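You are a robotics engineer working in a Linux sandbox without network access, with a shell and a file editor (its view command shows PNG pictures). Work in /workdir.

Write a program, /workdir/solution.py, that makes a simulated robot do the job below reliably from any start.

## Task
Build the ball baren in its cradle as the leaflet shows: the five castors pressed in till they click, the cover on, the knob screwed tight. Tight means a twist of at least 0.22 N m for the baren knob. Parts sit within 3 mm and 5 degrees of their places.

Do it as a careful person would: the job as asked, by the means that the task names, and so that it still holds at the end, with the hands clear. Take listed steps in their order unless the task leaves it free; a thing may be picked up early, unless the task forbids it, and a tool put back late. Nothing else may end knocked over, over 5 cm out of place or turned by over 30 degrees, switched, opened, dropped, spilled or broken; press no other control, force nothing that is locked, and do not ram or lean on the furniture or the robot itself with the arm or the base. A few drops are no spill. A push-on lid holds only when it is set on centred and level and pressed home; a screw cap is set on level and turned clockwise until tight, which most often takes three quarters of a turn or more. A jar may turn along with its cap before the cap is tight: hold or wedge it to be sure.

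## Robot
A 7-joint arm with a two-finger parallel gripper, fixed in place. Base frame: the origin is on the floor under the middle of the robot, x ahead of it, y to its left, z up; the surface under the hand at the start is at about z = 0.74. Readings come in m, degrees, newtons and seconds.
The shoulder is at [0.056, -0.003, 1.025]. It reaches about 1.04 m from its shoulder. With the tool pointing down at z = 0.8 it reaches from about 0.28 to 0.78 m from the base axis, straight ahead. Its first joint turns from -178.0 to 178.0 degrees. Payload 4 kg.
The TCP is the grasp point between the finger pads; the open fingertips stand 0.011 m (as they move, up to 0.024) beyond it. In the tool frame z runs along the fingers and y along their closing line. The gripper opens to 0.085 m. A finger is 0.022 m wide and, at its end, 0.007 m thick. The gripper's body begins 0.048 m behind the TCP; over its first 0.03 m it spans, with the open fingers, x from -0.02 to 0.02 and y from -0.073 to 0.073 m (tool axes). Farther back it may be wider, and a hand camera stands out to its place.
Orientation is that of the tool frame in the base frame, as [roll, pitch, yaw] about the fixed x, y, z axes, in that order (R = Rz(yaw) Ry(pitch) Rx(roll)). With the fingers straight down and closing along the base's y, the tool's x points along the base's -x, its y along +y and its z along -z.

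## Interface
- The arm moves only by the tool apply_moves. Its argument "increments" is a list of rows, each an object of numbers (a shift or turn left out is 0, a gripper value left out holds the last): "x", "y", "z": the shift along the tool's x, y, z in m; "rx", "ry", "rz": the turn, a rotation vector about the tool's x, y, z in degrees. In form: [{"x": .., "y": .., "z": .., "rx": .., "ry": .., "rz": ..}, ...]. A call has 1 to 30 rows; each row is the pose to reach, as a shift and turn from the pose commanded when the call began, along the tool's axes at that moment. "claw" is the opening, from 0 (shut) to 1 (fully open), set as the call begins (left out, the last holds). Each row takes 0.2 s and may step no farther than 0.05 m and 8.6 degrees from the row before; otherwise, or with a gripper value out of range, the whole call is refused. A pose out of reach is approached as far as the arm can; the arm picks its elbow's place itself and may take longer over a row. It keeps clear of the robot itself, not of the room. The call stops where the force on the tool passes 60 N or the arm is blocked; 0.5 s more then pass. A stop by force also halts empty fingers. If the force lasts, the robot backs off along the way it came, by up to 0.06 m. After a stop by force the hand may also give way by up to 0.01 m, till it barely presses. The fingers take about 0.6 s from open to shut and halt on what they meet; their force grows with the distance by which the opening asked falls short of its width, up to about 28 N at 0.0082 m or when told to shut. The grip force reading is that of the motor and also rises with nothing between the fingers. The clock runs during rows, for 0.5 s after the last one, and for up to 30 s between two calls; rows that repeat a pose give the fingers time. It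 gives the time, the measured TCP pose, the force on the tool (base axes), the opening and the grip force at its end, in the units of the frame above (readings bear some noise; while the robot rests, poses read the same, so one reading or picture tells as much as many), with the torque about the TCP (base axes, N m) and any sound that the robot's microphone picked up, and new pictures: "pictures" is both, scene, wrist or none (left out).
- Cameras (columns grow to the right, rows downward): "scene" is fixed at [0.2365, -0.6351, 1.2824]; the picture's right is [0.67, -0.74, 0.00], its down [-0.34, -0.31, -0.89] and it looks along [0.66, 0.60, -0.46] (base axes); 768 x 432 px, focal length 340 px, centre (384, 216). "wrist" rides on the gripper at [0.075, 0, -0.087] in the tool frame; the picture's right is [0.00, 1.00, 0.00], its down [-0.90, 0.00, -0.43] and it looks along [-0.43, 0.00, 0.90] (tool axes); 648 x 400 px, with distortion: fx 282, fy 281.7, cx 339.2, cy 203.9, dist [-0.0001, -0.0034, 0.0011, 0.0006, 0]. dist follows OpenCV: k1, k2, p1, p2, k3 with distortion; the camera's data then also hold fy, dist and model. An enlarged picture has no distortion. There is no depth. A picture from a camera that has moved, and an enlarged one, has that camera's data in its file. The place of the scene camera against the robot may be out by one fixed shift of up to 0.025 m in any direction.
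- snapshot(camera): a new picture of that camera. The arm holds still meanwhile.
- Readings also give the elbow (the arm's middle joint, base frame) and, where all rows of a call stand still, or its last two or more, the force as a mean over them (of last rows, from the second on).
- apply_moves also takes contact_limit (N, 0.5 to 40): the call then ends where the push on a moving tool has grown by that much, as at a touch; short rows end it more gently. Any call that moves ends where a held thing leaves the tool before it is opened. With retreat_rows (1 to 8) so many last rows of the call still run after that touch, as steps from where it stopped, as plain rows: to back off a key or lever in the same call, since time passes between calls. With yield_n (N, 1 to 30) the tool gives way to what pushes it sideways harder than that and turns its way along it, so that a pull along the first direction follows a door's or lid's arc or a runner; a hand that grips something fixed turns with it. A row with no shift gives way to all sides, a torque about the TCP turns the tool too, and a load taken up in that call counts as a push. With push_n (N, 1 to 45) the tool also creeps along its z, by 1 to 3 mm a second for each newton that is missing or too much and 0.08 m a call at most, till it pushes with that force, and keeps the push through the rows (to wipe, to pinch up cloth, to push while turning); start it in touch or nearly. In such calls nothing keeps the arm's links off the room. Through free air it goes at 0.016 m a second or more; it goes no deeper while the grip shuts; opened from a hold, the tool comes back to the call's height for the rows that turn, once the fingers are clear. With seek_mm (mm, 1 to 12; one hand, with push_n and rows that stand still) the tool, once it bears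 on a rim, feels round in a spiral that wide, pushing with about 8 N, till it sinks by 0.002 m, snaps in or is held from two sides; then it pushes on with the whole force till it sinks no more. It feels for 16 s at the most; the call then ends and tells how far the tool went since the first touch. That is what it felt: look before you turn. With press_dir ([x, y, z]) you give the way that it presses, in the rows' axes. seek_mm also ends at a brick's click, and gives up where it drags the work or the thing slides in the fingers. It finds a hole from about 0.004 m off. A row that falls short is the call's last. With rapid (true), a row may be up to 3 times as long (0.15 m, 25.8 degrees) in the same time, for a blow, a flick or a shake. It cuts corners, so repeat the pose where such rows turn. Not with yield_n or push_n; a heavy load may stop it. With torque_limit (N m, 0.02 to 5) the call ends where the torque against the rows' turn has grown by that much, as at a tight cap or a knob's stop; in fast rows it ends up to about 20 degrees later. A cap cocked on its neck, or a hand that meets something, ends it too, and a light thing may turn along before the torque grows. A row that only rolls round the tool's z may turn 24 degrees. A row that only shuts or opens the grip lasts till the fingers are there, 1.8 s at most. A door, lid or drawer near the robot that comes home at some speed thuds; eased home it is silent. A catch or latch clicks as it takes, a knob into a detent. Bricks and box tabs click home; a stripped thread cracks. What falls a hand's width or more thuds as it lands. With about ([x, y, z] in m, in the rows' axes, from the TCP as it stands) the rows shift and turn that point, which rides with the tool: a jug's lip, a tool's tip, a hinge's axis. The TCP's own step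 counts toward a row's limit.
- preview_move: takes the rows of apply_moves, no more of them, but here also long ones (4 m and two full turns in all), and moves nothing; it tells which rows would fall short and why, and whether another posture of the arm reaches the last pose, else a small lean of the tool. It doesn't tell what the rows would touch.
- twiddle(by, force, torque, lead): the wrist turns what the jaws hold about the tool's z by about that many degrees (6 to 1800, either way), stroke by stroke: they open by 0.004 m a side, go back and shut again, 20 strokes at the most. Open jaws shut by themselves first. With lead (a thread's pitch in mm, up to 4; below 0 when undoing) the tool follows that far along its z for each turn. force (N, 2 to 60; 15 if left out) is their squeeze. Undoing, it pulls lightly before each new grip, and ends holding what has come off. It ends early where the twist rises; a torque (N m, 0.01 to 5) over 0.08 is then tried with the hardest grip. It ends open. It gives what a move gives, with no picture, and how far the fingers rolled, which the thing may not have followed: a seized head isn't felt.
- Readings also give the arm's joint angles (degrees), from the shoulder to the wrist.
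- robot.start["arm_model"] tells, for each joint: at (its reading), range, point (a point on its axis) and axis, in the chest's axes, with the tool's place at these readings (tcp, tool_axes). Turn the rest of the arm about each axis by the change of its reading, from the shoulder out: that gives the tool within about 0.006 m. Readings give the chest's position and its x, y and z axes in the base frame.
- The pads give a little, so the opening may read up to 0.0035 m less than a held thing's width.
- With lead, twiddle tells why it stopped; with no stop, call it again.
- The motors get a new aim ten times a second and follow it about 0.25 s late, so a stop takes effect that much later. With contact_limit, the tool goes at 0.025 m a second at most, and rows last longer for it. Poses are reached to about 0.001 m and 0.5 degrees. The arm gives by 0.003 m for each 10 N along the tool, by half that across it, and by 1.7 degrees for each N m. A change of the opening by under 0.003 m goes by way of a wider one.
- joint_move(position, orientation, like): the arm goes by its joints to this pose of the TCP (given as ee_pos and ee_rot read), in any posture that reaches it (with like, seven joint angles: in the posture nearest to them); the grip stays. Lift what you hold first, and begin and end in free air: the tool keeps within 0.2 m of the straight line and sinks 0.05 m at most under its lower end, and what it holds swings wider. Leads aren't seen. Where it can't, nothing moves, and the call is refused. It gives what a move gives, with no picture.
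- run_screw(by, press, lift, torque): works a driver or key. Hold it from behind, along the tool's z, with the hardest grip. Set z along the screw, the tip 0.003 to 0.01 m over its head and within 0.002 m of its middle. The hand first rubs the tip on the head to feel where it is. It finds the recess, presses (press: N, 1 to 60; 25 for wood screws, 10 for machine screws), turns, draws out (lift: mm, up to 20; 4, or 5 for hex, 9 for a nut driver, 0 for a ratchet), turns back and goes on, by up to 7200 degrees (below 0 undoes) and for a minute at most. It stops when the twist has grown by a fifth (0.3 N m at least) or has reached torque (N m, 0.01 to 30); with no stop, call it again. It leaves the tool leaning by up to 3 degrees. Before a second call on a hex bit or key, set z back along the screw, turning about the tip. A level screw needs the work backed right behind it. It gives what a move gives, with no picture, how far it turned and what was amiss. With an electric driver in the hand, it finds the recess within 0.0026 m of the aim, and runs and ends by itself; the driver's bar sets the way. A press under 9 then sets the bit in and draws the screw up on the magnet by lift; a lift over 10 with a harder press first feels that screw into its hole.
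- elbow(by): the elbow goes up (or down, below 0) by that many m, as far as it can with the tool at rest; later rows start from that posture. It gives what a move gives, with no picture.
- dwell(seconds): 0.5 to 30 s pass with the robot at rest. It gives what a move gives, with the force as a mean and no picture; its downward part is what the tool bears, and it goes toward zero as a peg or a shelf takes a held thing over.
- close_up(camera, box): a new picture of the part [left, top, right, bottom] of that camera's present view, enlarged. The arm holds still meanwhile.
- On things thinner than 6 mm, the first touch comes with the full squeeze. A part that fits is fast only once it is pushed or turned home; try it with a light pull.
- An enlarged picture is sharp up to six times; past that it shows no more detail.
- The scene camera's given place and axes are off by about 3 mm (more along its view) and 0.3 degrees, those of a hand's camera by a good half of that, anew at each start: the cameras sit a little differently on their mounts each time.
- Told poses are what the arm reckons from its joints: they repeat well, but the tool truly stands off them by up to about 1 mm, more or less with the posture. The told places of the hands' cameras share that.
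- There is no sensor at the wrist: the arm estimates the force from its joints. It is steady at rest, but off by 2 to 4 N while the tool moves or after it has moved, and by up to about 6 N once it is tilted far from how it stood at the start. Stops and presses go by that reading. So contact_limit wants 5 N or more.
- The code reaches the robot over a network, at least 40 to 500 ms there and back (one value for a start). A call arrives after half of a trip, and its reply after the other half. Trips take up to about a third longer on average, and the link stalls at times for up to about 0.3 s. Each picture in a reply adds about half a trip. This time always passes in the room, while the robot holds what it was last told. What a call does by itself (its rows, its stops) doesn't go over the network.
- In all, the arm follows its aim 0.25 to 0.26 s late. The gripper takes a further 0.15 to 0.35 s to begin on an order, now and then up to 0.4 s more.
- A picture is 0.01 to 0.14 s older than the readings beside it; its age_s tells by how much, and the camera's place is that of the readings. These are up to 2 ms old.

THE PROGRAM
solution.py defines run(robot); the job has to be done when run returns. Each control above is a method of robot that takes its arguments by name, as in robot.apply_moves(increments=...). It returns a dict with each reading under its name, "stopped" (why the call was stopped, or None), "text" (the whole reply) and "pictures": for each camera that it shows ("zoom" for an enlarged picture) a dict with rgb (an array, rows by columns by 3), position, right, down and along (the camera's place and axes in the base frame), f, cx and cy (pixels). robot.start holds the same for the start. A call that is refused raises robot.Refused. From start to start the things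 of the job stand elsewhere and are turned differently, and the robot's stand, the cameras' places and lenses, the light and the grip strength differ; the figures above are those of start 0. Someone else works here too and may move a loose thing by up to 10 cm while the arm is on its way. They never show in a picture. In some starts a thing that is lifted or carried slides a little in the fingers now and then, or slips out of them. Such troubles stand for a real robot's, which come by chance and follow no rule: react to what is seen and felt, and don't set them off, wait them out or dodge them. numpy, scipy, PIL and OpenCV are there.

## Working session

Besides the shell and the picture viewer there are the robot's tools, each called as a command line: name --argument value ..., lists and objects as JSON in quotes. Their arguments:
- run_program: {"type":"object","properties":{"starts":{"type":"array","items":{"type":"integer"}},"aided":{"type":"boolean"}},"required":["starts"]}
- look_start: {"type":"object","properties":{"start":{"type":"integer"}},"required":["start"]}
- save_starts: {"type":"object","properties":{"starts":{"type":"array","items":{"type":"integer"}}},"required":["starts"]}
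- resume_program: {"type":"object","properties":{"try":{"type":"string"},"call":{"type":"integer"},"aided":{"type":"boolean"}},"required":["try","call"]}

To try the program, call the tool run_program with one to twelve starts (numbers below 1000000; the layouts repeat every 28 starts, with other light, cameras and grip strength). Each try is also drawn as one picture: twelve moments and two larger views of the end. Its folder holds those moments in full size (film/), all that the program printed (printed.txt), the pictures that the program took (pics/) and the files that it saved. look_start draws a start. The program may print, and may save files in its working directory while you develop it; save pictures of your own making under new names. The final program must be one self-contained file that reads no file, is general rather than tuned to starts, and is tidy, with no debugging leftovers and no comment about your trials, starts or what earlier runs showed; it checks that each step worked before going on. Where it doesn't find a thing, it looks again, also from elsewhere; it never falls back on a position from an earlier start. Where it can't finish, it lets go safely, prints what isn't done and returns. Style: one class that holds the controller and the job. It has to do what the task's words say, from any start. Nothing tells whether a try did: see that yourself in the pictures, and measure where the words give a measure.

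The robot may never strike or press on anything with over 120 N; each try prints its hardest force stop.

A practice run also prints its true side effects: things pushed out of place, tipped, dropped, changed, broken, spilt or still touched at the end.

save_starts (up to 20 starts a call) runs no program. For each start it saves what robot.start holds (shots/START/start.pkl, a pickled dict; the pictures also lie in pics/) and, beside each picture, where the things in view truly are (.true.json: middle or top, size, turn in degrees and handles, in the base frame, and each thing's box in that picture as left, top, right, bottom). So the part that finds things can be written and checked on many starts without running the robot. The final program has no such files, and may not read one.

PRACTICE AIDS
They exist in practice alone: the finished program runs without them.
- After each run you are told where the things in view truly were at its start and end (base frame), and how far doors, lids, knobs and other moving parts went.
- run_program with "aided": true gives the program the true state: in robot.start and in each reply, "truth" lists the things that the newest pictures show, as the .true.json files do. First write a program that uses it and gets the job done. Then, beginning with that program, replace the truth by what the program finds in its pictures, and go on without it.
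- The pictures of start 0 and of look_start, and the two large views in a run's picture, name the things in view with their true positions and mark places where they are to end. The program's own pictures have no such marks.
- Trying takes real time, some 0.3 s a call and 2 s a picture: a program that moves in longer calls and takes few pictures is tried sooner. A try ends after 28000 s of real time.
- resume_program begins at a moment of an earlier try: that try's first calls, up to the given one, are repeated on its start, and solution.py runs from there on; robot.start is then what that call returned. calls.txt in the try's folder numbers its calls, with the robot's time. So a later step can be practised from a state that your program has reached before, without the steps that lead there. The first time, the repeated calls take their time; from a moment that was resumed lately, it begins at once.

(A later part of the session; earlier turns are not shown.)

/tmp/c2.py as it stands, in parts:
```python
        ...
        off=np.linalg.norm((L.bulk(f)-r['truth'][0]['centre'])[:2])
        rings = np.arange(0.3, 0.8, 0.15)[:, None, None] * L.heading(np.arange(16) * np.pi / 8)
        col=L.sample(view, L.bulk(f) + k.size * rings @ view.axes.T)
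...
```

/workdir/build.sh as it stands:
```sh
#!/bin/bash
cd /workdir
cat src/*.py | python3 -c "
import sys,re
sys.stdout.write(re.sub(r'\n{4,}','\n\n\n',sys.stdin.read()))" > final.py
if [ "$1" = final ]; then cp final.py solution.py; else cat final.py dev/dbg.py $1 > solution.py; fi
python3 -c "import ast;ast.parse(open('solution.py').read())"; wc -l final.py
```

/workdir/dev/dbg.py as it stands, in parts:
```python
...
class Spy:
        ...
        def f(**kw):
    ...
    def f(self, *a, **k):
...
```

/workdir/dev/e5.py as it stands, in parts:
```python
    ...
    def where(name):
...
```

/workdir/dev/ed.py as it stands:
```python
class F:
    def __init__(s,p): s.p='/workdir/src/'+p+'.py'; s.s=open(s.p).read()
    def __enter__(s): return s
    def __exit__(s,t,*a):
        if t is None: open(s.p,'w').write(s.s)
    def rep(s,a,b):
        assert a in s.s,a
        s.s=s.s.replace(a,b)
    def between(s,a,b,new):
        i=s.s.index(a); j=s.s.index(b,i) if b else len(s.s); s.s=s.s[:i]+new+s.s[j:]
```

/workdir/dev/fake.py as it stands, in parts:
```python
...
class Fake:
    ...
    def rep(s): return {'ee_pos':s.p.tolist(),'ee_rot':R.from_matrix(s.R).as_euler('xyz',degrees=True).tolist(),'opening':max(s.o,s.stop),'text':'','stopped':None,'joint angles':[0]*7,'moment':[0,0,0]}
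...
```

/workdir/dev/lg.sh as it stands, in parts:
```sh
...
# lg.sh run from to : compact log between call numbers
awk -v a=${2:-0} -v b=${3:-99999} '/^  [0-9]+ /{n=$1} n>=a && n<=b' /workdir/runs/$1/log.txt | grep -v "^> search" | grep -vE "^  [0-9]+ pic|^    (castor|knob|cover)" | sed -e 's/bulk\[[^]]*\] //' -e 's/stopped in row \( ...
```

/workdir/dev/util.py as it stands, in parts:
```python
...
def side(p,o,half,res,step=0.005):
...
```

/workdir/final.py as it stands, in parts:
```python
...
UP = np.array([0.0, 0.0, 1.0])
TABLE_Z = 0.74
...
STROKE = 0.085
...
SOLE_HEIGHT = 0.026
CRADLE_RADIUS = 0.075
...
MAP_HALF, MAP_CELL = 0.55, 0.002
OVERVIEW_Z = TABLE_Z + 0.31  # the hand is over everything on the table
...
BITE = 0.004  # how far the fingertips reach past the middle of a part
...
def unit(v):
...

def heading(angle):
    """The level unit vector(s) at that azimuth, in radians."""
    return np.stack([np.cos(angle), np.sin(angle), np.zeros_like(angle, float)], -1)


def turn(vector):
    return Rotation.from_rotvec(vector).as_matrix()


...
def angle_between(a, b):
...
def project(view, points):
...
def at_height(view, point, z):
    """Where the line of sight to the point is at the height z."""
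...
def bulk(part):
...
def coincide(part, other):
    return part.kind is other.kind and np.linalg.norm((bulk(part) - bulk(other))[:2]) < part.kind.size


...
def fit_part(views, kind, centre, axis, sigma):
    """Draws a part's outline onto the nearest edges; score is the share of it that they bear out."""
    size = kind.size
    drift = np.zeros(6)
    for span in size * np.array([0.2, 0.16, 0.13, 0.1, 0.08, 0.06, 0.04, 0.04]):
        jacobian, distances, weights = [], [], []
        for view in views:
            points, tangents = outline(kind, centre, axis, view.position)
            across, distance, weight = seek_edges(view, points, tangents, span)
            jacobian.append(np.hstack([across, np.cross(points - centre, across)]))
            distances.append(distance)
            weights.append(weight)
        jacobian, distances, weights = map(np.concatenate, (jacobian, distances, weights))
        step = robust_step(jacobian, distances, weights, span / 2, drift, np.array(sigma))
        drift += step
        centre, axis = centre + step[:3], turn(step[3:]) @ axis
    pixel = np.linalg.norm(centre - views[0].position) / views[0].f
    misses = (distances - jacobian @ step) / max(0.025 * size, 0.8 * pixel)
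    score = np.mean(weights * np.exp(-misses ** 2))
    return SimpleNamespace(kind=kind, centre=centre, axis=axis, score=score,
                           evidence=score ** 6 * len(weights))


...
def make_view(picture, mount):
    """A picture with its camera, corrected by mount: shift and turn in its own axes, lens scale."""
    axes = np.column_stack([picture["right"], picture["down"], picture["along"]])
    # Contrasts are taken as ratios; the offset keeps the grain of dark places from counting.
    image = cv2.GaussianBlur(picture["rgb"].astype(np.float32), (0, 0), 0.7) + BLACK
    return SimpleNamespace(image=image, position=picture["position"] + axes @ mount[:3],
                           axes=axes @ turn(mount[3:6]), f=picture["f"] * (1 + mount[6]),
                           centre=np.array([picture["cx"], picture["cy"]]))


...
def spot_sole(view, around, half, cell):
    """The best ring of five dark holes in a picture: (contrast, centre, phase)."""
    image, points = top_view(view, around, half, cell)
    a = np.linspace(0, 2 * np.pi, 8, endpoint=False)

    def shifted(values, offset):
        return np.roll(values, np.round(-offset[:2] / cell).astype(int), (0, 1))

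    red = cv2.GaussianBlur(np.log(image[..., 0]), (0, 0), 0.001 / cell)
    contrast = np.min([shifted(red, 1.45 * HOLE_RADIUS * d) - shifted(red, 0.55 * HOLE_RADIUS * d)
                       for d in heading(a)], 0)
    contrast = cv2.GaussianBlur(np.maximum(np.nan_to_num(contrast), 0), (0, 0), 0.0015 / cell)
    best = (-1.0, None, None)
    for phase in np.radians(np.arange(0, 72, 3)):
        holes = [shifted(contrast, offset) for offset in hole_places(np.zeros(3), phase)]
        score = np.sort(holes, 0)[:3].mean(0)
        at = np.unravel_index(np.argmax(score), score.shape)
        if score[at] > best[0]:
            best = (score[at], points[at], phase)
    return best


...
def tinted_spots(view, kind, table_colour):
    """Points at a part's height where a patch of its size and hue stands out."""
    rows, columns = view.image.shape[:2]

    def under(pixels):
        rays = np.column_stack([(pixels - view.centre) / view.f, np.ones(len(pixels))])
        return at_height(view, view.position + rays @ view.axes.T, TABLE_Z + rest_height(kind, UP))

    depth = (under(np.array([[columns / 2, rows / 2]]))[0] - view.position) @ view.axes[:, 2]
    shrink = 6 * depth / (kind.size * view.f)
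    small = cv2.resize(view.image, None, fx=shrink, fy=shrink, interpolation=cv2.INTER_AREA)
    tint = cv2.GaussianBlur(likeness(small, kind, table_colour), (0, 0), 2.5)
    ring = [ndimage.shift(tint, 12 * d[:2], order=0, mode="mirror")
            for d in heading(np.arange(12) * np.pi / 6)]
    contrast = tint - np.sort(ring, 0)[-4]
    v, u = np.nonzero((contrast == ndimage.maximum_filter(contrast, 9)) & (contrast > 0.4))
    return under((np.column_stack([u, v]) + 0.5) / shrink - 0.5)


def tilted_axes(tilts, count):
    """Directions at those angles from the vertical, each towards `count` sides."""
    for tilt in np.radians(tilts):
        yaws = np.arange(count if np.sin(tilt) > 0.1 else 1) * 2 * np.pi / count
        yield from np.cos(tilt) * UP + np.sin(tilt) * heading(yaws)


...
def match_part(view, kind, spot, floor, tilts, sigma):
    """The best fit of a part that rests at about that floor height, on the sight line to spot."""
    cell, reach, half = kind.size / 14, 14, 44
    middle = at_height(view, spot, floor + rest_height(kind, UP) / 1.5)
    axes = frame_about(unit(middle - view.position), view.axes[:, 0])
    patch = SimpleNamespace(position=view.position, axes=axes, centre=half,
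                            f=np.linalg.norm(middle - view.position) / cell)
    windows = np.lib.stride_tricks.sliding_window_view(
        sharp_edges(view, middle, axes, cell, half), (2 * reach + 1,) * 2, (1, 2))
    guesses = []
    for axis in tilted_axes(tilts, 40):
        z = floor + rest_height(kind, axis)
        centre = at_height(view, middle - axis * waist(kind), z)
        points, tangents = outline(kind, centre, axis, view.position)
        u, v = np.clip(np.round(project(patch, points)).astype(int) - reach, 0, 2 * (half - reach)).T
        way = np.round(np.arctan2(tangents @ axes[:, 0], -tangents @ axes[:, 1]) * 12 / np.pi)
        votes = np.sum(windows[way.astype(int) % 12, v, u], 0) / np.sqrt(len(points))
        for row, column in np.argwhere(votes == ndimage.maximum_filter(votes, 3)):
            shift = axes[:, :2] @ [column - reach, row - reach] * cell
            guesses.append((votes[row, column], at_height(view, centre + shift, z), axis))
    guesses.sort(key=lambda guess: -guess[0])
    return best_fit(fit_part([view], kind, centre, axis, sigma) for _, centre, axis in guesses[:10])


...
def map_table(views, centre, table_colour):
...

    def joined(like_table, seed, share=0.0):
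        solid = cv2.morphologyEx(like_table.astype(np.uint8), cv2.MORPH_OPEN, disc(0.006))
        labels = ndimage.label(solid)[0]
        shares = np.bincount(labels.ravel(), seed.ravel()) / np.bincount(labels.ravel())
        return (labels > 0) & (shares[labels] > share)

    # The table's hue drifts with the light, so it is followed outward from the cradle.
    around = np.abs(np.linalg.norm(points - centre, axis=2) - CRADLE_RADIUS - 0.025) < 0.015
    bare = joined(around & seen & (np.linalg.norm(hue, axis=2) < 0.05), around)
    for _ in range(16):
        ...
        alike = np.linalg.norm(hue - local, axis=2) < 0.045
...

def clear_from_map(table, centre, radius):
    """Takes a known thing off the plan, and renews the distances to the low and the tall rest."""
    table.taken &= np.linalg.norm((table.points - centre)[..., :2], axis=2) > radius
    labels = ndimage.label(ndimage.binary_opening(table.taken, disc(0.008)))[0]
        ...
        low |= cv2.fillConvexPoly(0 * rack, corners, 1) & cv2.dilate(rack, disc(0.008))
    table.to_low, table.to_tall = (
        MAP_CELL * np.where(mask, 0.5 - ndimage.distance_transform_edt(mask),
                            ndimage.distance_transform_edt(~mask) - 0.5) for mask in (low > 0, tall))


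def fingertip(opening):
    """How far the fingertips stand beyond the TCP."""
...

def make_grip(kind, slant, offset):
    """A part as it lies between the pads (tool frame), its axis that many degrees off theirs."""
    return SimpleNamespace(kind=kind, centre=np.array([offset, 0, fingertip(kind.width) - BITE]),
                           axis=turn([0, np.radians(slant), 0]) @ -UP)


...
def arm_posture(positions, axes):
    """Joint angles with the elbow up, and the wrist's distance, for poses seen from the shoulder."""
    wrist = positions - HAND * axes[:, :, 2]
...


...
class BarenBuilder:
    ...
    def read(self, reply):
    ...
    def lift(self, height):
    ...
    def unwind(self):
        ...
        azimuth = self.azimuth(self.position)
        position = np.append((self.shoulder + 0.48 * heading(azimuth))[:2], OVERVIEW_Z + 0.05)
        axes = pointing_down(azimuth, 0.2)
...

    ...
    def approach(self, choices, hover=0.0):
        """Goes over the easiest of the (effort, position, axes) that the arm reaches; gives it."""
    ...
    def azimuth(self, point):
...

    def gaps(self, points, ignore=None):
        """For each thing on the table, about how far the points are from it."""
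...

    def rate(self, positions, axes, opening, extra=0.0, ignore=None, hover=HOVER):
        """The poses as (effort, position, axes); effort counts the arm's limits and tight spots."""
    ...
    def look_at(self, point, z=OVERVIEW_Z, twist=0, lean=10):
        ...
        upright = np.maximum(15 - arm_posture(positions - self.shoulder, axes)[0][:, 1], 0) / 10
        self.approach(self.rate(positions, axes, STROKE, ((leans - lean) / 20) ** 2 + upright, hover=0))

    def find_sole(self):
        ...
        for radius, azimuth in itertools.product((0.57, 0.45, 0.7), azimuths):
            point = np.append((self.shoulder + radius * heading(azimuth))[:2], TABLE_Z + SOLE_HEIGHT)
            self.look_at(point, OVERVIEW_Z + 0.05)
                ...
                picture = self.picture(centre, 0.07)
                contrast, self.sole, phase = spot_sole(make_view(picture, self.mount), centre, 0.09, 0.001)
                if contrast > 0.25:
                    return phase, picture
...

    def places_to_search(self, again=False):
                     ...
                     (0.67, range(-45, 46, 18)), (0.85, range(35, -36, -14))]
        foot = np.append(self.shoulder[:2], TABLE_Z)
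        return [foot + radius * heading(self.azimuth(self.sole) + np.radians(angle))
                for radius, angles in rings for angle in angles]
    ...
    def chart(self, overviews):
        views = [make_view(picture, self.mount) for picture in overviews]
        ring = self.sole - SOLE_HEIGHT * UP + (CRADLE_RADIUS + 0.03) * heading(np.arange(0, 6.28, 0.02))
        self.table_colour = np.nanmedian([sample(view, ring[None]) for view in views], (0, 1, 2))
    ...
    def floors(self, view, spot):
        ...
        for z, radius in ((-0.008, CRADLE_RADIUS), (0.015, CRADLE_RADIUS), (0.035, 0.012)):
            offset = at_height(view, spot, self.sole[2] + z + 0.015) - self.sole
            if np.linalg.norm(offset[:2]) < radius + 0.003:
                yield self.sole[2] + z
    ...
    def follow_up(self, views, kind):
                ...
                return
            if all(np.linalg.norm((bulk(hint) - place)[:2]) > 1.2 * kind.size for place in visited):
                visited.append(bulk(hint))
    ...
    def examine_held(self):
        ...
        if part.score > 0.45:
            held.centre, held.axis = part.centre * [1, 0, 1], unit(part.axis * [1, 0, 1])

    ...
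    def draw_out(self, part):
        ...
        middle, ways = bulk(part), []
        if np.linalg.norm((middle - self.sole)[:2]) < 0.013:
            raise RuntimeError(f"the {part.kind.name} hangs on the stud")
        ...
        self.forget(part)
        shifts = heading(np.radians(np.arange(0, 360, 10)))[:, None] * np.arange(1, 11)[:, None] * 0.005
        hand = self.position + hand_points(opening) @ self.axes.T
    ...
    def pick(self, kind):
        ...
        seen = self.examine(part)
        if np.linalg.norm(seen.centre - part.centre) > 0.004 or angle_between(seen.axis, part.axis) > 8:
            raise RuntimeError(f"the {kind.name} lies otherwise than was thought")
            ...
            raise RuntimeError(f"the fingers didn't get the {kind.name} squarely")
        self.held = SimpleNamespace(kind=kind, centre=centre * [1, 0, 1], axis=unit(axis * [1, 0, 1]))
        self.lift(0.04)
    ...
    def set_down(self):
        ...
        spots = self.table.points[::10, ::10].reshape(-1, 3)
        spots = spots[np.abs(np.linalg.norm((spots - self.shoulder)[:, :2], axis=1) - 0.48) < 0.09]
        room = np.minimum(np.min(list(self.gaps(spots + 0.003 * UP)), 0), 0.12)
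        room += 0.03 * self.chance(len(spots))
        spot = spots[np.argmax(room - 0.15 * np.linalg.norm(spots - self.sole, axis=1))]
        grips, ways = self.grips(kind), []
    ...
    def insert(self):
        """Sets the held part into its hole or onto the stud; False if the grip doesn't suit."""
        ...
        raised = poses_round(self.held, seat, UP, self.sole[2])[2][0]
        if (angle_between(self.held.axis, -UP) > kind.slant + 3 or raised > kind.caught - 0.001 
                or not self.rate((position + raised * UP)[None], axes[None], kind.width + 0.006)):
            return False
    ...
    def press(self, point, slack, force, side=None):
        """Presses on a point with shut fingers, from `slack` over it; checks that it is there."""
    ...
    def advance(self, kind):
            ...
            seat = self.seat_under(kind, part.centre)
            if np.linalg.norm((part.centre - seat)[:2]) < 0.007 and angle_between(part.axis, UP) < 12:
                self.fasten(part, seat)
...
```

```bash
cd /workdir && cat > /tmp/e.py <<'EOF'
import sys; sys.path.insert(0,'dev')
from ed import F
with F('b_geom') as f:
    f.rep("    return part.kind is other.kind and np.linalg.norm((bulk(part) - bulk(other))[:2]) < part.kind.size",
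          "    return part.kind is other.kind and level_distance(bulk(part), bulk(other)) < part.kind.size")
    f.rep("def heading(angle):", '''def level_distance(a, b):
    return np.linalg.norm((a - b)[..., :2], axis=-1)


def heading(angle):''')
    f.rep('''def turn(vector):''', '''def compass(count):
    """So many level unit vectors, evenly all round."""
    return heading(np.arange(count) * 2 * np.pi / count)


def turn(vector):''')
    f.rep("score is the share of it that they bear out.", "score is the share that they bear out.")
    f.rep("    # Contrasts are taken as ratios; the offset keeps the grain of dark places from counting.\n", "")
with F('c_find') as f:
    f.rep("    a = np.linspace(0, 2 * np.pi, 8, endpoint=False)\n", "")
    f.rep("for d in heading(a)], 0)", "for d in compass(8)], 0)")
with F('d_parts') as f:
    f.rep("""        u, v = np.clip(np.round(project(patch, points)).astype(int) - reach, 0, 2 * (half - reach)).T
""", """        u, v = project(patch, points).round().astype(int).clip(reach, 2 * half - reach).T - reach
""")
    f.rep("heading(np.arange(16) * np.pi / 8)", "compass(16)")
    f.rep("""    ring = [ndimage.shift(tint, 12 * d[:2], order=0, mode="mirror")
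            for d in heading(np.arange(12) * np.pi / 6)]""", """    ring = [ndimage.shift(tint, 12 * d[:2], order=0, mode="mirror") for d in compass(12)]""")
    f.rep("""        yaws = np.arange(count if np.sin(tilt) > 0.1 else 1) * 2 * np.pi / count
        yield from np.cos(tilt) * UP + np.sin(tilt) * heading(yaws)""", """        yield from np.cos(tilt) * UP + np.sin(tilt) * compass(count if np.sin(tilt) > 0.1 else 1)""")
with F('e_map') as f:
    f.rep("""    table.to_low, table.to_tall = (
        MAP_CELL * np.where(mask, 0.5 - ndimage.distance_transform_edt(mask),
                            ndimage.distance_transform_edt(~mask) - 0.5) for mask in (low > 0, tall))""",
"""    table.to_low, table.to_tall = distance_to(low > 0), distance_to(tall)""")
    f.rep("def clear_from_map(", '''def distance_to(cells):
    """For each cell of the plan, the distance to the edge of those cells; below 0 within them."""
    inward, outward = map(ndimage.distance_transform_edt, (cells, ~cells))
    return MAP_CELL * np.where(cells, 0.5 - inward, outward - 0.5)


def clear_from_map(''')
    f.rep("np.linalg.norm((table.points - centre)[..., :2], axis=2) > radius", "level_distance(table.points, centre) > radius")
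    f.rep("np.abs(np.linalg.norm(points - centre, axis=2) - CRADLE_RADIUS", "np.abs(level_distance(points, centre) - CRADLE_RADIUS")
with F('f_hand') as f:
    f.rep("Joint angles with the elbow up, and the wrist's distance, for poses seen from the shoulder.", "Joint angles (elbow up) and the wrist's distance, for poses seen from the shoulder.")
    f.rep("heading(np.arange(16) * np.pi / 8)", "compass(16)")
with F('g_job') as f:
    f.rep("""        self.approach(self.rate(positions, axes, STROKE, ((leans - lean) / 20) ** 2 + upright, hover=0))
""", """        extra = ((leans - lean) / 20) ** 2 + upright
        self.approach(self.rate(positions, axes, STROKE, extra, hover=0))
""")
    f.rep("""    def gaps(self, points""", """    def place(self, radius, azimuth, z):
        return np.append((self.shoulder + radius * heading(azimuth))[:2], z)

    def gaps(self, points""")
    f.rep("np.append((self.shoulder + radius * heading(azimuth))[:2], TABLE_Z + SOLE_HEIGHT)", "self.place(radius, azimuth, TABLE_Z + SOLE_HEIGHT)")
    f.rep("np.append((self.shoulder + 0.48 * heading(azimuth))[:2], OVERVIEW_Z + 0.05)", "self.place(0.48, azimuth, OVERVIEW_Z + 0.05)")
    f.rep("""        foot = np.append(self.shoulder[:2], TABLE_Z)
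        return [foot + radius * heading(self.azimuth(self.sole) + np.radians(angle))""", """        return [self.place(radius, self.azimuth(self.sole) + np.radians(angle), TABLE_Z)""")
    f.rep("""                contrast, self.sole, phase = spot_sole(make_view(picture, self.mount), centre, 0.09, 0.001)
""", """                view = make_view(picture, self.mount)
                contrast, self.sole, phase = spot_sole(view, centre, 0.09, 0.001)
""")
    f.rep("heading(np.arange(0, 6.28, 0.02))", "compass(300)")
    f.rep("shifts = heading(np.radians(np.arange(0, 360, 10)))[:, None] * np.arange(1, 11)[:, None] * 0.005", "shifts = compass(36)[:, None] * np.arange(1, 11)[:, None] * 0.005")
    f.rep("heading(np.arange(12) * np.pi / 6)", "compass(12)")
    f.rep("""        if np.linalg.norm(seen.centre - part.centre) > 0.004 or angle_between(seen.axis, part.axis) > 8:""",
"""        if (np.linalg.norm(seen.centre - part.centre) > 0.004
                or angle_between(seen.axis, part.axis) > 8):""")
    f.rep("""        self.held = SimpleNamespace(kind=kind, centre=centre * [1, 0, 1], axis=unit(axis * [1, 0, 1]))""",
"""        self.held = between_pads(kind, centre, axis)""")
    f.rep("            held.centre, held.axis = part.centre * [1, 0, 1], unit(part.axis * [1, 0, 1])", "            self.held = between_pads(held.kind, part.centre, part.axis)")
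    f.rep("np.linalg.norm((part.centre - seat)[:2]) < 0.007", "level_distance(part.centre, seat) < 0.007")
    f.rep("np.linalg.norm((middle - self.sole)[:2]) < 0.013", "level_distance(middle, self.sole) < 0.013")
    f.rep("np.linalg.norm((bulk(hint) - place)[:2]) > 1.2", "level_distance(bulk(hint), place) > 1.2")
    f.rep("np.linalg.norm((spots - self.shoulder)[:, :2], axis=1)", "level_distance(spots, self.shoulder)")
    f.rep("np.linalg.norm(spots - self.sole, axis=1)", "level_distance(spots, self.sole)")
    f.rep("""            offset = at_height(view, spot, self.sole[2] + z + 0.015) - self.sole
            if np.linalg.norm(offset[:2]) < radius + 0.003:""", """            middle = at_height(view, spot, self.sole[2] + z + 0.015)
            if level_distance(middle, self.sole) < radius + 0.003:""")
    f.rep("kind.caught - 0.001 \n", "kind.caught - 0.001\n")
with F('f_hand') as f:
    f.rep('''def make_grip(kind, slant, offset):
    """A part as it lies between the pads (tool frame), its axis that many degrees off theirs."""
    return SimpleNamespace(kind=kind, centre=np.array([offset, 0, fingertip(kind.width) - BITE]),
                           axis=turn([0, np.radians(slant), 0]) @ -UP)
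''', '''def between_pads(kind, centre, axis):
    """A held part in the tool frame: the pads centre it and square it up."""
    plane = np.array([1, 0, 1])
    return SimpleNamespace(kind=kind, centre=plane * centre, axis=unit(plane * axis))


def make_grip(kind, slant, offset):
    """A part held with its axis that many degrees off the fingers', and that far to their side."""
    return between_pads(kind, (offset, 0, fingertip(kind.width) - BITE),
                        turn([0, np.radians(slant), 0]) @ -UP)
''')
EOF
python3 /tmp/e.py; ./build.sh final; awk 'length>100{print FILENAME":"FNR": "$0}' src/*.py; python3 dev/fake.py | tail -4; python3 /tmp/c2.py 019_start56; for r in runs/02[01]_*; do echo -n "$(grep -c 'snap' $r/log.txt) "; done; echo; grep -h -B1 -A1 snap runs/021_start78/log.txt | sed -e 's/ e\[[^]]*\]\[[^]]*\]//' -e 's/apply_m incre=//' -e 's/ j\[[^]]*\]//' -e 's/stopped in row \([0-9]*\): the force[^|]*/STOP\1 /' | cut -c1-120
```

```text
1262 final.py
knob 150 [ 0.384 -0.27   0.755] 180 30 0.5
knob 180 [ 0.384 -0.27   0.755] 180 0 0.5
cover 25 [ 0.384 -0.27   0.753] 0 25 0.3
[-0.05130127 -0.005       0.00682172] 0.13685345649719238
019_start56 144 castor off 0.003 tilt 90 s0.43 like 0.69 False
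knob 4 [[0.94 0.94 0.95 0.96]
 [0.86 0.87 0.87 0.91]]
cover 4 [[0.94 0.94 0.95 0.96]
 [0.76 0.77 0.81 0.93]]
castor 19 [[0.43 0.51 0.67 0.86]
 [0.3  0.44 0.7  0.92]]
3 5 5 5 5 5 5 5 5 5 5 5 5 5 5 5 5 5 5 5 
  98 1 t152.2 p[0.5545 0.4130 0.8106] F[0 4 -1] Mz0.26 o0.0241 
  99 15 conta=7 t155.9 p[0.5548 0.4132 0.7918] F[-0 0 3] Mz0.25 o0.0241 heard: snap
  100 1 claw=0.35 t158.1 p[0.5549 0.4132 0.7917] F[1 1 -0] Mz0.16 o0.0297 
--
  123 15 conta=7 t203.8 p[0.5620 0.3673 0.7925] F[-0 2 5] Mz0.23 o0.0241 
  124 1 claw=0.35 t205.3 p[0.5619 0.3671 0.7901] F[0 3 1] Mz0.07 o0.0305 heard: snap
  125 3 t206.7 p[0.5616 0.3675 0.8321] F[-1 2 -1] Mz0.08 o0.0305 
--
  145 1 t241.8 p[0.5088 0.4204 0.8104] F[1 3 3] Mz0.1 o0.0235 
  146 15 conta=7 t245.6 p[0.5086 0.4203 0.7910] F[-0 0 5] Mz0.05 o0.0235 heard: snap
  147 1 claw=0.35 t247.4 p[0.5086 0.4202 0.7909] F[2 2 1] Mz0.0 o0.0305 
--
  176 3 t296.9 p[0.5203 0.3486 0.8215] F[-1 0 1] Mz-0.18 o0.0 
  177 19 conta=6 t301.1 p[0.5207 0.3488 0.8010] F[-0 2 1] Mz0.13 o0.0 heard: snap | STOP18 
  178 14 conta=14 t303.4 p[0.5205 0.3491 0.8008] F[-1 2 1] Mz0.03 o0.0 STOP8 
--
  203 5 t340.7 p[0.4901 0.3801 0.8222] F[-0 0 1] Mz0.01 o0.0 
  204 19 conta=6 t345.0 p[0.4900 0.3795 0.8012] F[0 2 2] Mz0.07 o0.0 heard: snap | STOP18 
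  205 14 conta=14 t347.4 p[0.4900 0.3794 0.8007] F[0 2 2] Mz0.04 o0.0 STOP8 
```

```bash
cd /workdir && cat runs/02*/log.txt | grep -o "heard: [a-z, ]*" | sort | uniq -c; cat > /tmp/e.py <<'EOF'
import sys; sys.path.insert(0,'dev')
from ed import F
with F('g_job') as f:
    f.rep("        self.setbacks = 0\n        self.random", "        self.clicks = self.setbacks = 0\n        self.random")
    f.rep('''"""Runs a control, and notices if what the hand held is gone."""
        self.read(getattr(self.robot, control)(**arguments))
''', '''"""Runs a control, listens for a click, and notices if what the hand held is gone."""
        self.read(getattr(self.robot, control)(**arguments))
        self.clicks += "snap" in self.reply["text"].partition("heard:")[2]
''')
    f.rep("""            self.press(top, 0.02, 14)
""", """            self.press(top, 0.02, 14)
            if self.clicks <= len(self.fitted):
                self.lift(0.02)
                self.press(top, 0.02, 28)
""")
EOF
python3 /tmp/e.py; ./build.sh; python3 dev/fake.py | tail -1
```

```text
     32 heard: snap
     66 heard: snap 
1266 final.py
[-0.05130127 -0.005       0.00682172] 0.12830471992492676
```

run_program --starts '[84,85,86,87,88,89,90,91,92,93,94,95]' --aided true

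```text
start 84: the program ran to its end; ended at 596 s after 282 calls; force stops 0; side effects: none; picture: runs/022_start84/film.png
truly, at the start (base frame, m): baren cover middle [0.617, -0.32, 0.751], turned 99.0 degrees; ball castor middle [0.689, 0.045, 0.754], turned -115.0 degrees; ball castor middle [0.637, 0.197, 0.754], turned 177.0 degrees; ball castor middle [0.408, -0.079, 0.754], turned 120.0 degrees; ball castor middle [0.709, -0.101, 0.754], turned -26.0 degrees; ball castor middle [0.457, -0.096, 0.754], turned -134.0 degrees; baren knob middle [0.515, -0.207, 0.756], turned 154.0 degrees; baren sole middle [0.6, -0.1, 0.784], turned -90.0 degrees; orange t-shirt middle [0.425, -0.556, 0.772], its own corners (two of the hem, then the upper outer ends) [[0.457, -0.577, 0.741], [0.457, -0.558, 0.743], [0.409, -0.465, 0.741], [0.489, -0.617, 0.746]], the middle of its top edge [0.314, -0.59, 0.744], 21% lying open; folded teal t-shirt middle [0.675, -0.524, 0.771], turned -89.0 degrees; folded teal t-shirt middle [0.685, -0.52, 0.75], turned -91.0 degrees
truly, at the end (base frame, m): baren cover middle [0.595, -0.101, 0.788], turned 122.0 degrees; baren knob middle [0.595, -0.1, 0.816], turned -158.0 degrees; baren sole middle [0.6, -0.1, 0.784], turned -91.0 degrees; baren leaflet middle [0.905, 0.016, 0.873], turned -105.0 degrees
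The baren is built and its knob is tight.

start 85: the program ran to its end; ended at 588 s after 280 calls; force stops 0; side effects: none; picture: runs/022_start85/film.png
truly, at the start (base frame, m): baren cover middle [0.587, 0.299, 0.751], turned -36.0 degrees; ball castor middle [0.165, 0.513, 0.754], turned -160.0 degrees; ball castor middle [0.153, 0.612, 0.754], turned -14.0 degrees; ball castor middle [0.321, 0.357, 0.754], turned 171.0 degrees; ball castor middle [0.251, 0.357, 0.754], turned -141.0 degrees; ball castor middle [0.248, 0.444, 0.754], turned 86.0 degrees; baren knob middle [0.445, 0.276, 0.756], turned -134.0 degrees; baren sole middle [0.46, 0.46, 0.784], turned -45.0 degrees; diamond pattern ring middle [0.138, 0.711, 0.748], turned -31.0 degrees; ribbed ring middle [0.194, 0.767, 0.748], turned -57.0 degrees
truly, at the end (base frame, m): baren cover middle [0.457, 0.456, 0.788], turned -17.0 degrees; baren knob middle [0.456, 0.456, 0.816], turned -81.0 degrees; baren sole middle [0.46, 0.459, 0.784], turned -46.0 degrees; baren leaflet middle [0.593, 0.699, 0.873], turned -62.0 degrees
The baren is built and its knob is tight.

start 86: the program ran to its end; ended at 622 s after 302 calls; force stops 0; side effects: none; picture: runs/022_start86/film.png
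truly, at the start (base frame, m): baren cover middle [0.53, -0.384, 0.751], turned 72.0 degrees; ball castor middle [0.405, 0.055, 0.754], turned 47.0 degrees; ball castor middle [0.442, 0.115, 0.754], turned 158.0 degrees; ball castor middle [0.466, -0.106, 0.754], turned -152.0 degrees; ball castor middle [0.693, -0.115, 0.754], turned 132.0 degrees; ball castor middle [0.404, -0.138, 0.754], turned 139.0 degrees; baren knob middle [0.686, -0.351, 0.756], turned 165.0 degrees; diamond pattern ring middle [0.55, 0.205, 0.748], turned -76.0 degrees; ribbed ring middle [0.63, 0.205, 0.748], turned -102.0 degrees; striped ring middle [0.55, 0.29, 0.748], turned -96.0 degrees; roller handle middle [0.695, 0.245, 0.77], turned 90.0 degrees; end disc middle [0.63, 0.29, 0.745], turned -90.0 degrees; roller arbor middle [0.61, 0.4, 0.847], turned -90.0 degrees
truly, at the end (base frame, m): baren cover middle [0.595, -0.2, 0.788], turned 90.0 degrees; baren knob middle [0.595, -0.2, 0.816], turned -107.0 degrees; baren sole middle [0.6, -0.2, 0.784], turned -91.0 degrees; baren leaflet middle [0.881, -0.167, 0.873], turned -80.0 degrees
Trying again: the knob needs another grip.
The baren is built and its knob is tight.

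start 87: the program ran to its end; ended at 714 s after 328 calls; force stops 0; side effects: none; picture: runs/022_start87/film.png
truly, at the start (base frame, m): baren cover middle [0.445, -0.17, 0.751], turned -20.0 degrees; ball castor middle [0.463, 0.236, 0.754], turned -15.0 degrees; ball castor middle [0.716, 0.132, 0.754], turned -64.0 degrees; ball castor middle [0.595, 0.193, 0.751], turned 7.0 degrees; ball castor middle [0.712, -0.028, 0.754], turned -103.0 degrees; ball castor middle [0.659, 0.017, 0.752], turned -93.0 degrees; baren knob middle [0.461, -0.359, 0.756], turned 90.0 degrees; orange t-shirt middle [0.425, -0.556, 0.772], its own corners (two of the hem, then the upper outer ends) [[0.457, -0.578, 0.741], [0.457, -0.558, 0.743], [0.409, -0.466, 0.741], [0.489, -0.618, 0.746]], the middle of its top edge [0.314, -0.59, 0.744], 21% lying open
truly, at the end (base frame, m): baren cover middle [0.595, -0.101, 0.788], turned -10.0 degrees; baren knob middle [0.595, -0.1, 0.816], turned 165.0 degrees; baren sole middle [0.6, -0.1, 0.784], turned -91.0 degrees; baren leaflet middle [0.858, -0.101, 0.873], turned -86.0 degrees
Trying again: the fingers didn't get the castor squarely.
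Trying again: the castor needs another grip.
The baren is built and its knob is tight.

start 88: the program ran to its end; ended at 642 s after 307 calls; force stops 0; side effects: none; picture: runs/022_start88/film.png
truly, at the start (base frame, m): baren cover middle [0.554, 0.358, 0.751], turned -38.0 degrees; ball castor middle [0.288, 0.386, 0.754], turned -137.0 degrees; ball castor middle [0.433, 0.596, 0.754], turned -143.0 degrees; ball castor middle [0.261, 0.456, 0.754], turned -140.0 degrees; ball castor middle [0.209, 0.701, 0.754], turned 52.0 degrees; ball castor middle [0.362, 0.713, 0.754], turned 43.0 degrees; baren knob middle [0.372, 0.339, 0.756], turned 132.0 degrees; diamond pattern ring middle [0.138, 0.711, 0.748], turned -31.0 degrees; striped ring middle [0.078, 0.771, 0.748], turned -51.0 degrees
truly, at the end (base frame, m): baren cover middle [0.456, 0.457, 0.788], turned 9.0 degrees; baren knob middle [0.456, 0.456, 0.816], turned 171.0 degrees; baren sole middle [0.46, 0.459, 0.784], turned -46.0 degrees
Trying again: the fingers didn't get the cover squarely.
The baren is built and its knob is tight.

start 89: the program ran to its end; ended at 921 s after 439 calls; force stops 0; side effects: none; picture: runs/022_start89/film.png
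truly, at the start (base frame, m): baren cover middle [0.671, 0.247, 0.751], turned 139.0 degrees; ball castor middle [0.267, 0.537, 0.754], turned 24.0 degrees; ball castor middle [0.638, 0.483, 0.754], turned 113.0 degrees; ball castor middle [0.538, 0.472, 0.754], turned -133.0 degrees; ball castor middle [0.436, 0.552, 0.754], turned 148.0 degrees; ball castor middle [0.636, 0.421, 0.754], turned 131.0 degrees; baren knob middle [0.444, 0.261, 0.756], turned 160.0 degrees; baren sole middle [0.566, 0.353, 0.784], turned -45.0 degrees
truly, at the end (base frame, m): baren cover middle [0.563, 0.349, 0.788], turned 137.0 degrees; baren knob middle [0.562, 0.35, 0.816], turned -149.0 degrees; baren sole middle [0.566, 0.353, 0.784], turned -46.0 degrees; baren leaflet middle [0.717, 0.599, 0.873], turned -47.0 degrees
Trying again: the fingers didn't get the castor squarely.
Trying again: the castor slipped out of the fingers.
Trying again: the castor needs another grip.
Trying again: the castor lies otherwise than was thought.
Trying again: the castor needs another grip.
Trying again: the castor slipped out of the fingers.
Trying again: the castor needs another grip.
Trying again: the castor had to be drawn into the open.
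The baren is built and its knob is tight.

start 90: the program ran to its end; ended at 888 s after 397 calls; force stops 0; side effects: none; picture: runs/022_start90/film.png
truly, at the start (base frame, m): baren cover middle [0.633, 0.26, 0.751], turned 170.0 degrees; ball castor middle [0.247, 0.48, 0.754], turned 119.0 degrees; ball castor middle [0.511, 0.508, 0.754], turned -5.0 degrees; ball castor middle [0.562, 0.544, 0.754], turned 178.0 degrees; ball castor middle [0.194, 0.452, 0.754], turned -162.0 degrees; ball castor middle [0.487, 0.605, 0.754], turned -81.0 degrees; baren knob middle [0.563, 0.035, 0.756], turned -60.0 degrees; orange t-shirt middle [0.729, -0.058, 0.772], its own corners (two of the hem, then the upper outer ends) [[0.767, -0.05, 0.741], [0.754, -0.036, 0.743], [0.654, -0.004, 0.741], [0.818, -0.056, 0.746]], the middle of its top edge [0.674, -0.16, 0.744], 21% lying open
truly, at the end (base frame, m): baren cover middle [0.527, 0.386, 0.788], turned -177.0 degrees; baren knob middle [0.527, 0.385, 0.816], turned 4.0 degrees; baren sole middle [0.53, 0.389, 0.784], turned -46.0 degrees; baren leaflet middle [0.658, 0.686, 0.873], turned -36.0 degrees
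Trying again: the castor slipped out of the fingers.
Trying again: the castor needs another grip.
Trying again: the castor slipped out of the fingers.
Trying again: the castor isn't where it was.
Trying again: the castor needs another grip.
Trying again: the castor lies otherwise than was thought.
Trying again: the castor needs another grip.
Trying again: the castor lies otherwise than was thought.
The baren is built and its knob is tight.

start 91: the program ran to its end; ended at 714 s after 349 calls; force stops 0; side effects: none; picture: runs/022_start91/film.png
truly, at the start (base frame, m): baren cover middle [0.418, -0.304, 0.751], turned 176.0 degrees; ball castor middle [0.612, 0.003, 0.754], turned -48.0 degrees; ball castor middle [0.355, -0.01, 0.754], turned 150.0 degrees; ball castor middle [0.664, 0.108, 0.754], turned 121.0 degrees; ball castor middle [0.359, -0.117, 0.754], turned -116.0 degrees; ball castor middle [0.422, -0.13, 0.754], turned -18.0 degrees; baren knob middle [0.377, -0.417, 0.756], turned 173.0 degrees; orange t-shirt middle [0.375, -0.606, 0.772], its own corners (two of the hem, then the upper outer ends) [[0.407, -0.627, 0.741], [0.407, -0.608, 0.743], [0.359, -0.515, 0.741], [0.439, -0.667, 0.746]], the middle of its top edge [0.264, -0.64, 0.744], 21% lying open
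truly, at the end (base frame, m): baren cover middle [0.546, -0.15, 0.788], turned -165.0 degrees; baren knob middle [0.545, -0.15, 0.816], turned -117.0 degrees; baren sole middle [0.55, -0.15, 0.784], turned -91.0 degrees
Trying again: the fingers didn't get the castor squarely.
Trying again: the castor needs another grip.
Trying again: the castor lies otherwise than was thought.
Trying again: the castor needs another grip.
The baren is built and its knob is tight.

start 92: the program ran to its end; ended at 641 s after 306 calls; force stops 0; side effects: none; picture: runs/022_start92/film.png
truly, at the start (base frame, m): baren cover middle [0.49, -0.3, 0.751], turned -151.0 degrees; ball castor middle [0.777, -0.092, 0.754], turned 146.0 degrees; ball castor middle [0.44, 0.202, 0.754], turned -73.0 degrees; ball castor middle [0.593, -0.052, 0.754], turned -80.0 degrees; ball castor middle [0.728, -0.057, 0.754], turned 83.0 degrees; ball castor middle [0.473, -0.005, 0.754], turned 172.0 degrees; baren knob middle [0.773, -0.18, 0.756], turned 106.0 degrees; baren sole middle [0.6, -0.15, 0.784], turned -90.0 degrees
truly, at the end (base frame, m): baren cover middle [0.595, -0.15, 0.788], turned -138.0 degrees; baren knob middle [0.595, -0.15, 0.816], turned 94.0 degrees; baren sole middle [0.6, -0.15, 0.784], turned -91.0 degrees
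Trying again: the knob needs another grip.
The baren is built and its knob is tight.

start 93: the program ran to its end; ended at 712 s after 312 calls; force stops 0; side effects: none; picture: runs/022_start93/film.png
truly, at the start (base frame, m): baren cover middle [0.364, -0.18, 0.751], turned -86.0 degrees; ball castor middle [0.51, 0.271, 0.754], turned 79.0 degrees; ball castor middle [0.632, 0.109, 0.754], turned -147.0 degrees; ball castor middle [0.711, 0.204, 0.754], turned 105.0 degrees; ball castor middle [0.365, 0.115, 0.754], turned -58.0 degrees; ball castor middle [0.631, 0.197, 0.754], turned 150.0 degrees; baren knob middle [0.513, -0.172, 0.756], turned -25.0 degrees; diamond pattern ring middle [0.5, 0.355, 0.748], turned -76.0 degrees; ribbed ring middle [0.58, 0.355, 0.748], turned -102.0 degrees; striped ring middle [0.5, 0.44, 0.748], turned -96.0 degrees; roller handle middle [0.645, 0.395, 0.77], turned 90.0 degrees; end disc middle [0.58, 0.44, 0.745], turned -90.0 degrees; roller arbor middle [0.56, 0.55, 0.847], turned -90.0 degrees; baren sole middle [0.55, -0.05, 0.784], turned -90.0 degrees
truly, at the end (base frame, m): baren cover middle [0.545, -0.051, 0.788], turned -49.0 degrees; baren knob middle [0.545, -0.05, 0.816], turned 24.0 degrees; baren sole middle [0.55, -0.05, 0.784], turned -91.0 degrees; baren leaflet middle [0.778, -0.051, 0.873], turned -88.0 degrees
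Trying again: the fingers didn't get the cover squarely.
The baren is built and its knob is tight.

start 94: the program ran to its end; ended at 707 s after 336 calls; force stops 0; side effects: none; picture: runs/022_start94/film.png
truly, at the start (base frame, m): baren cover middle [0.583, -0.343, 0.751], turned 77.0 degrees; ball castor middle [0.63, -0.059, 0.754], turned -162.0 degrees; ball castor middle [0.445, -0.023, 0.754], turned 159.0 degrees; ball castor middle [0.625, 0.139, 0.752], turned -8.0 degrees; ball castor middle [0.649, 0.149, 0.754], turned 127.0 degrees; ball castor middle [0.492, -0.137, 0.752], turned -96.0 degrees; baren knob middle [0.393, -0.22, 0.756], turned 34.0 degrees; baren sole middle [0.6, -0.15, 0.784], turned -90.0 degrees; orange t-shirt middle [0.425, -0.606, 0.772], its own corners (two of the hem, then the upper outer ends) [[0.457, -0.627, 0.741], [0.457, -0.608, 0.743], [0.409, -0.515, 0.741], [0.489, -0.667, 0.746]], the middle of its top edge [0.314, -0.64, 0.744], 21% lying open
truly, at the end (base frame, m): baren cover middle [0.596, -0.15, 0.788], turned 93.0 degrees; baren knob middle [0.595, -0.15, 0.816], turned 99.0 degrees; baren sole middle [0.6, -0.15, 0.784], turned -91.0 degrees; baren leaflet middle [0.821, -0.035, 0.873], turned -85.0 degrees
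Trying again: the castor needs another grip.
Trying again: the castor needs another grip.
The baren is built and its knob is tight.

start 95: the program ran to its end; ended at 709 s after 323 calls; force stops 0; side effects: none; picture: runs/022_start95/film.png
truly, at the start (base frame, m): baren cover middle [0.751, 0.23, 0.751], turned 35.0 degrees; ball castor middle [0.399, 0.541, 0.754], turned 37.0 degrees; ball castor middle [0.305, 0.355, 0.754], turned -122.0 degrees; ball castor middle [0.463, 0.314, 0.754], turned 167.0 degrees; ball castor middle [0.42, 0.268, 0.754], turned 171.0 degrees; ball castor middle [0.556, 0.48, 0.754], turned -25.0 degrees; baren knob middle [0.578, 0.1, 0.756], turned 59.0 degrees; baren sole middle [0.601, 0.318, 0.784], turned -45.0 degrees; diamond pattern ring middle [0.279, 0.569, 0.748], turned -31.0 degrees
truly, at the end (base frame, m): baren cover middle [0.598, 0.315, 0.788], turned 53.0 degrees; baren knob middle [0.598, 0.315, 0.816], turned 119.0 degrees; baren sole middle [0.601, 0.318, 0.784], turned -46.0 degrees; baren leaflet middle [0.714, 0.541, 0.873], turned -44.0 degrees
Trying again: the castor slipped out of the fingers.
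Trying again: the castor needs another grip.
Trying again: the castor lies otherwise than was thought.
The baren is built and its knob is tight.
```

```bash
cd /workdir && for r in runs/022_* runs/021_*; do awk -v r=$r '/^> examine_held/{t=""} /truth/{t=$5" "$7" "$8" "$9} /was knob/{w=$3" "$5" "$9} /now knob/{print substr(r,6), "truth",t,"| was",w,"| now",$3,$5,$9,$12,$13,$14}' $r/log.txt; done; python3 dev/torq.py runs/022* | sed 's/([0-9.]*)//g'; grep -h excess runs/022*/log.txt | awk '{printf "%s ",$2}'; echo; grep -c seek_ runs/022*/log.txt | cut -d: -f2 | tr '\n' ' '
```

```text
022_start84 truth 0 [0.0000 -0.0001 0.0181] | was c[0.0006 0.0179] a[-0.01 | now c[0.0000 0.0167] a[-0.01 s0.00 tilt 0.2
022_start85 truth 0 [-0.0009 -0.0001 0.0174] | was c[0.0005 0.0177] a[-0.00 | now c[-0.0003 0.0174] a[0.01 s0.00 tilt 0.7
022_start86 truth 0 [0.0003 0.0006 0.0178] | was c[0.0000 0.0170] a[-0.01 | now c[0.0014 0.0163] a[-0.00 s0.00 tilt 0.3
022_start87 truth 0 [-0.0010 0.0007 0.0180] | was c[-0.0000 0.0171] a[-0.00 | now c[-0.0005 0.0168] a[0.00 s0.00 tilt 0.3
022_start88 truth 0 [0.0007 -0.0001 0.0192] | was c[-0.0001 0.0174] a[0.00 | now c[0.0011 0.0178] a[0.00 s0.00 tilt 0.4
022_start89 truth 0 [0.0000 -0.0007 0.0184] | was c[-0.0002 0.0184] a[0.00 | now c[0.0012 0.0175] a[-0.01 s0.00 tilt 0.5
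022_start90 truth 0 [-0.0001 0.0005 0.0188] | was c[-0.0006 0.0185] a[-0.00 | now c[0.0008 0.0181] a[-0.00 s0.00 tilt 0.2
022_start91 truth 0 [-0.0006 0.0004 0.0186] | was c[-0.0009 0.0180] a[0.01 | now c[0.0006 0.0174] a[0.01 s0.00 tilt 0.2
022_start92 truth 0 [-0.0004 0.0001 0.0189] | was c[0.0003 0.0181] a[0.00 | now c[0.0011 0.0172] a[0.00 s0.00 tilt 0.2
022_start93 truth 0 [-0.0041 -0.0001 0.0178] | was c[0.0004 0.0175] a[0.00 | now c[-0.0025 0.0175] a[0.00 s0.00 tilt 0.3
022_start94 truth 0 [0.0028 -0.0000 0.0176] | was c[0.0001 0.0175] a[0.00 | now c[0.0019 0.0177] a[-0.00 s0.00 tilt 0.4
022_start95 truth 0 [-0.0012 -0.0005 0.0184] | was c[-0.0003 0.0175] a[-0.00 | now c[-0.0010 0.0168] a[-0.00 s0.00 tilt 0.0
021_start56 truth 1 [0.0001 -0.0000 0.0179] | was c[0.0000 0.0175] a[0.00 | now c[-0.0001 0.0171] a[0.00 s0.00 tilt 0.3
021_start73 truth 4 [0.0003 -0.0010 0.0186] | was c[0.0003 0.0175] a[-0.00 | now c[0.0006 0.0172] a[0.04 s0.00 tilt 2.5
021_start76 truth 4 [-0.0011 0.0005 0.0201] | was c[-0.0006 0.0179] a[0.00 | now c[0.0005 0.0170] a[0.04 s0.00 tilt 2.1
021_start77 truth 2 [0.0006 0.0004 0.0164] | was c[0.0002 0.0168] a[0.00 | now c[0.0002 0.0162] a[-0.01 s0.00 tilt 0.9
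021_start78 truth 0 [-0.0004 0.0004 0.0219] | was c[0.0002 0.0175] a[0.00 | now c[0.0008 0.0213] a[0.00 s0.00 tilt 0.1
021_start79 truth 0 [-0.0004 0.0005 0.0184] | was c[-0.0001 0.0172] a[0.00 | now c[-0.0003 0.0171] a[0.00 s0.00 tilt 0.2
021_start80 truth 1 [0.0002 0.0003 0.0195] | was c[-0.0001 0.0175] a[0.00 | now c[-0.0001 0.0187] a[0.01 s0.00 tilt 0.3
021_start81 truth 1 [-0.0004 0.0000 0.0185] | was c[0.0001 0.0184] a[-0.01 | now c[0.0001 0.0179] a[-0.01 s0.00 tilt 0.4
021_start83 truth 0 [-0.0003 -0.0001 0.0181] | was c[0.0002 0.0178] a[-0.00 | now c[-0.0010 0.0180] a[-0.01 s0.00 tilt 0.2
022_start84 591 slack 0.01: -0.01 0.27 0.33 0.37 0.24 0.27 0.53
022_start85 607 slack -0.05: 0.17 0.26 0.04 0.07 0.21 0.37 0.53
022_start86 591 slack 0.22: 0.00 0.10 0.30 0.05 0.06 0.31 0.50
022_start87 591 slack -0.15: 0.08 0.19 0.17 0.16 0.09 0.22 0.37 0.46
022_start88 582 slack -0.01: 0.14 0.28 0.26 0.27 0.08 0.22 0.50
022_start89 607 slack 0.05: -0.04 -0.04 0.05 -0.03 0.04 0.21 0.30 0.44
022_start90 607 slack -0.36: 0.28 0.36 0.28 0.08 0.16 0.32 0.56
022_start91 603 slack 0.16: -0.01 0.11 -0.01 -0.08 -0.17 0.04 0.38
022_start92 614 slack 0.05: -0.04 0.17 0.17 0.13 -0.04 0.11 0.35 0.43
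022_start93 603 slack -0.04: -0.06 -0.14 0.03 -0.04 -0.13 0.15 0.29 0.52
022_start94 591 slack 0.14: 0.05 0.14 0.17 0.04 0.03 0.14 0.36 0.50
022_start95 607 slack 0.06: 0.16 0.22 0.16 0.13 0.11 0.28 0.47
-0.2 -0.0 -0.1 -0.2 -0.0 -0.0 0.3 0.3 0.3 0.2 0.2 0.2 0.5 0.7 -0.2 -0.2 -0.2 -0.2 -0.2 -0.2 0.1 0.2 0.4 -0.0 0.2 0.3 0.2 0.4 -0.2 -0.2 -0.4 -0.4 -0.4 -0.3 -0.1 0.2 0.1 0.1 0.2 0.2 0.2 0.4 -0.6 -0.4 -0.7 -0.7 -1.0 -0.8 -0.4 0.7 0.7 0.5 0.5 0.7 0.9 0.9 -0.4 -0.5 -0.4 -0.5 -0.7 -0.6 -0.4 0.2 0.3 0.3 0.5 0.3 0.5 0.6 0.5 0.6 0.5 0.4 0.5 0.4 0.7 0.0 0.0 -0.1 -0.1 -0.1 0.1 0.3 
1 0 1 0 2 2 1 0 2 3 2 2 
```

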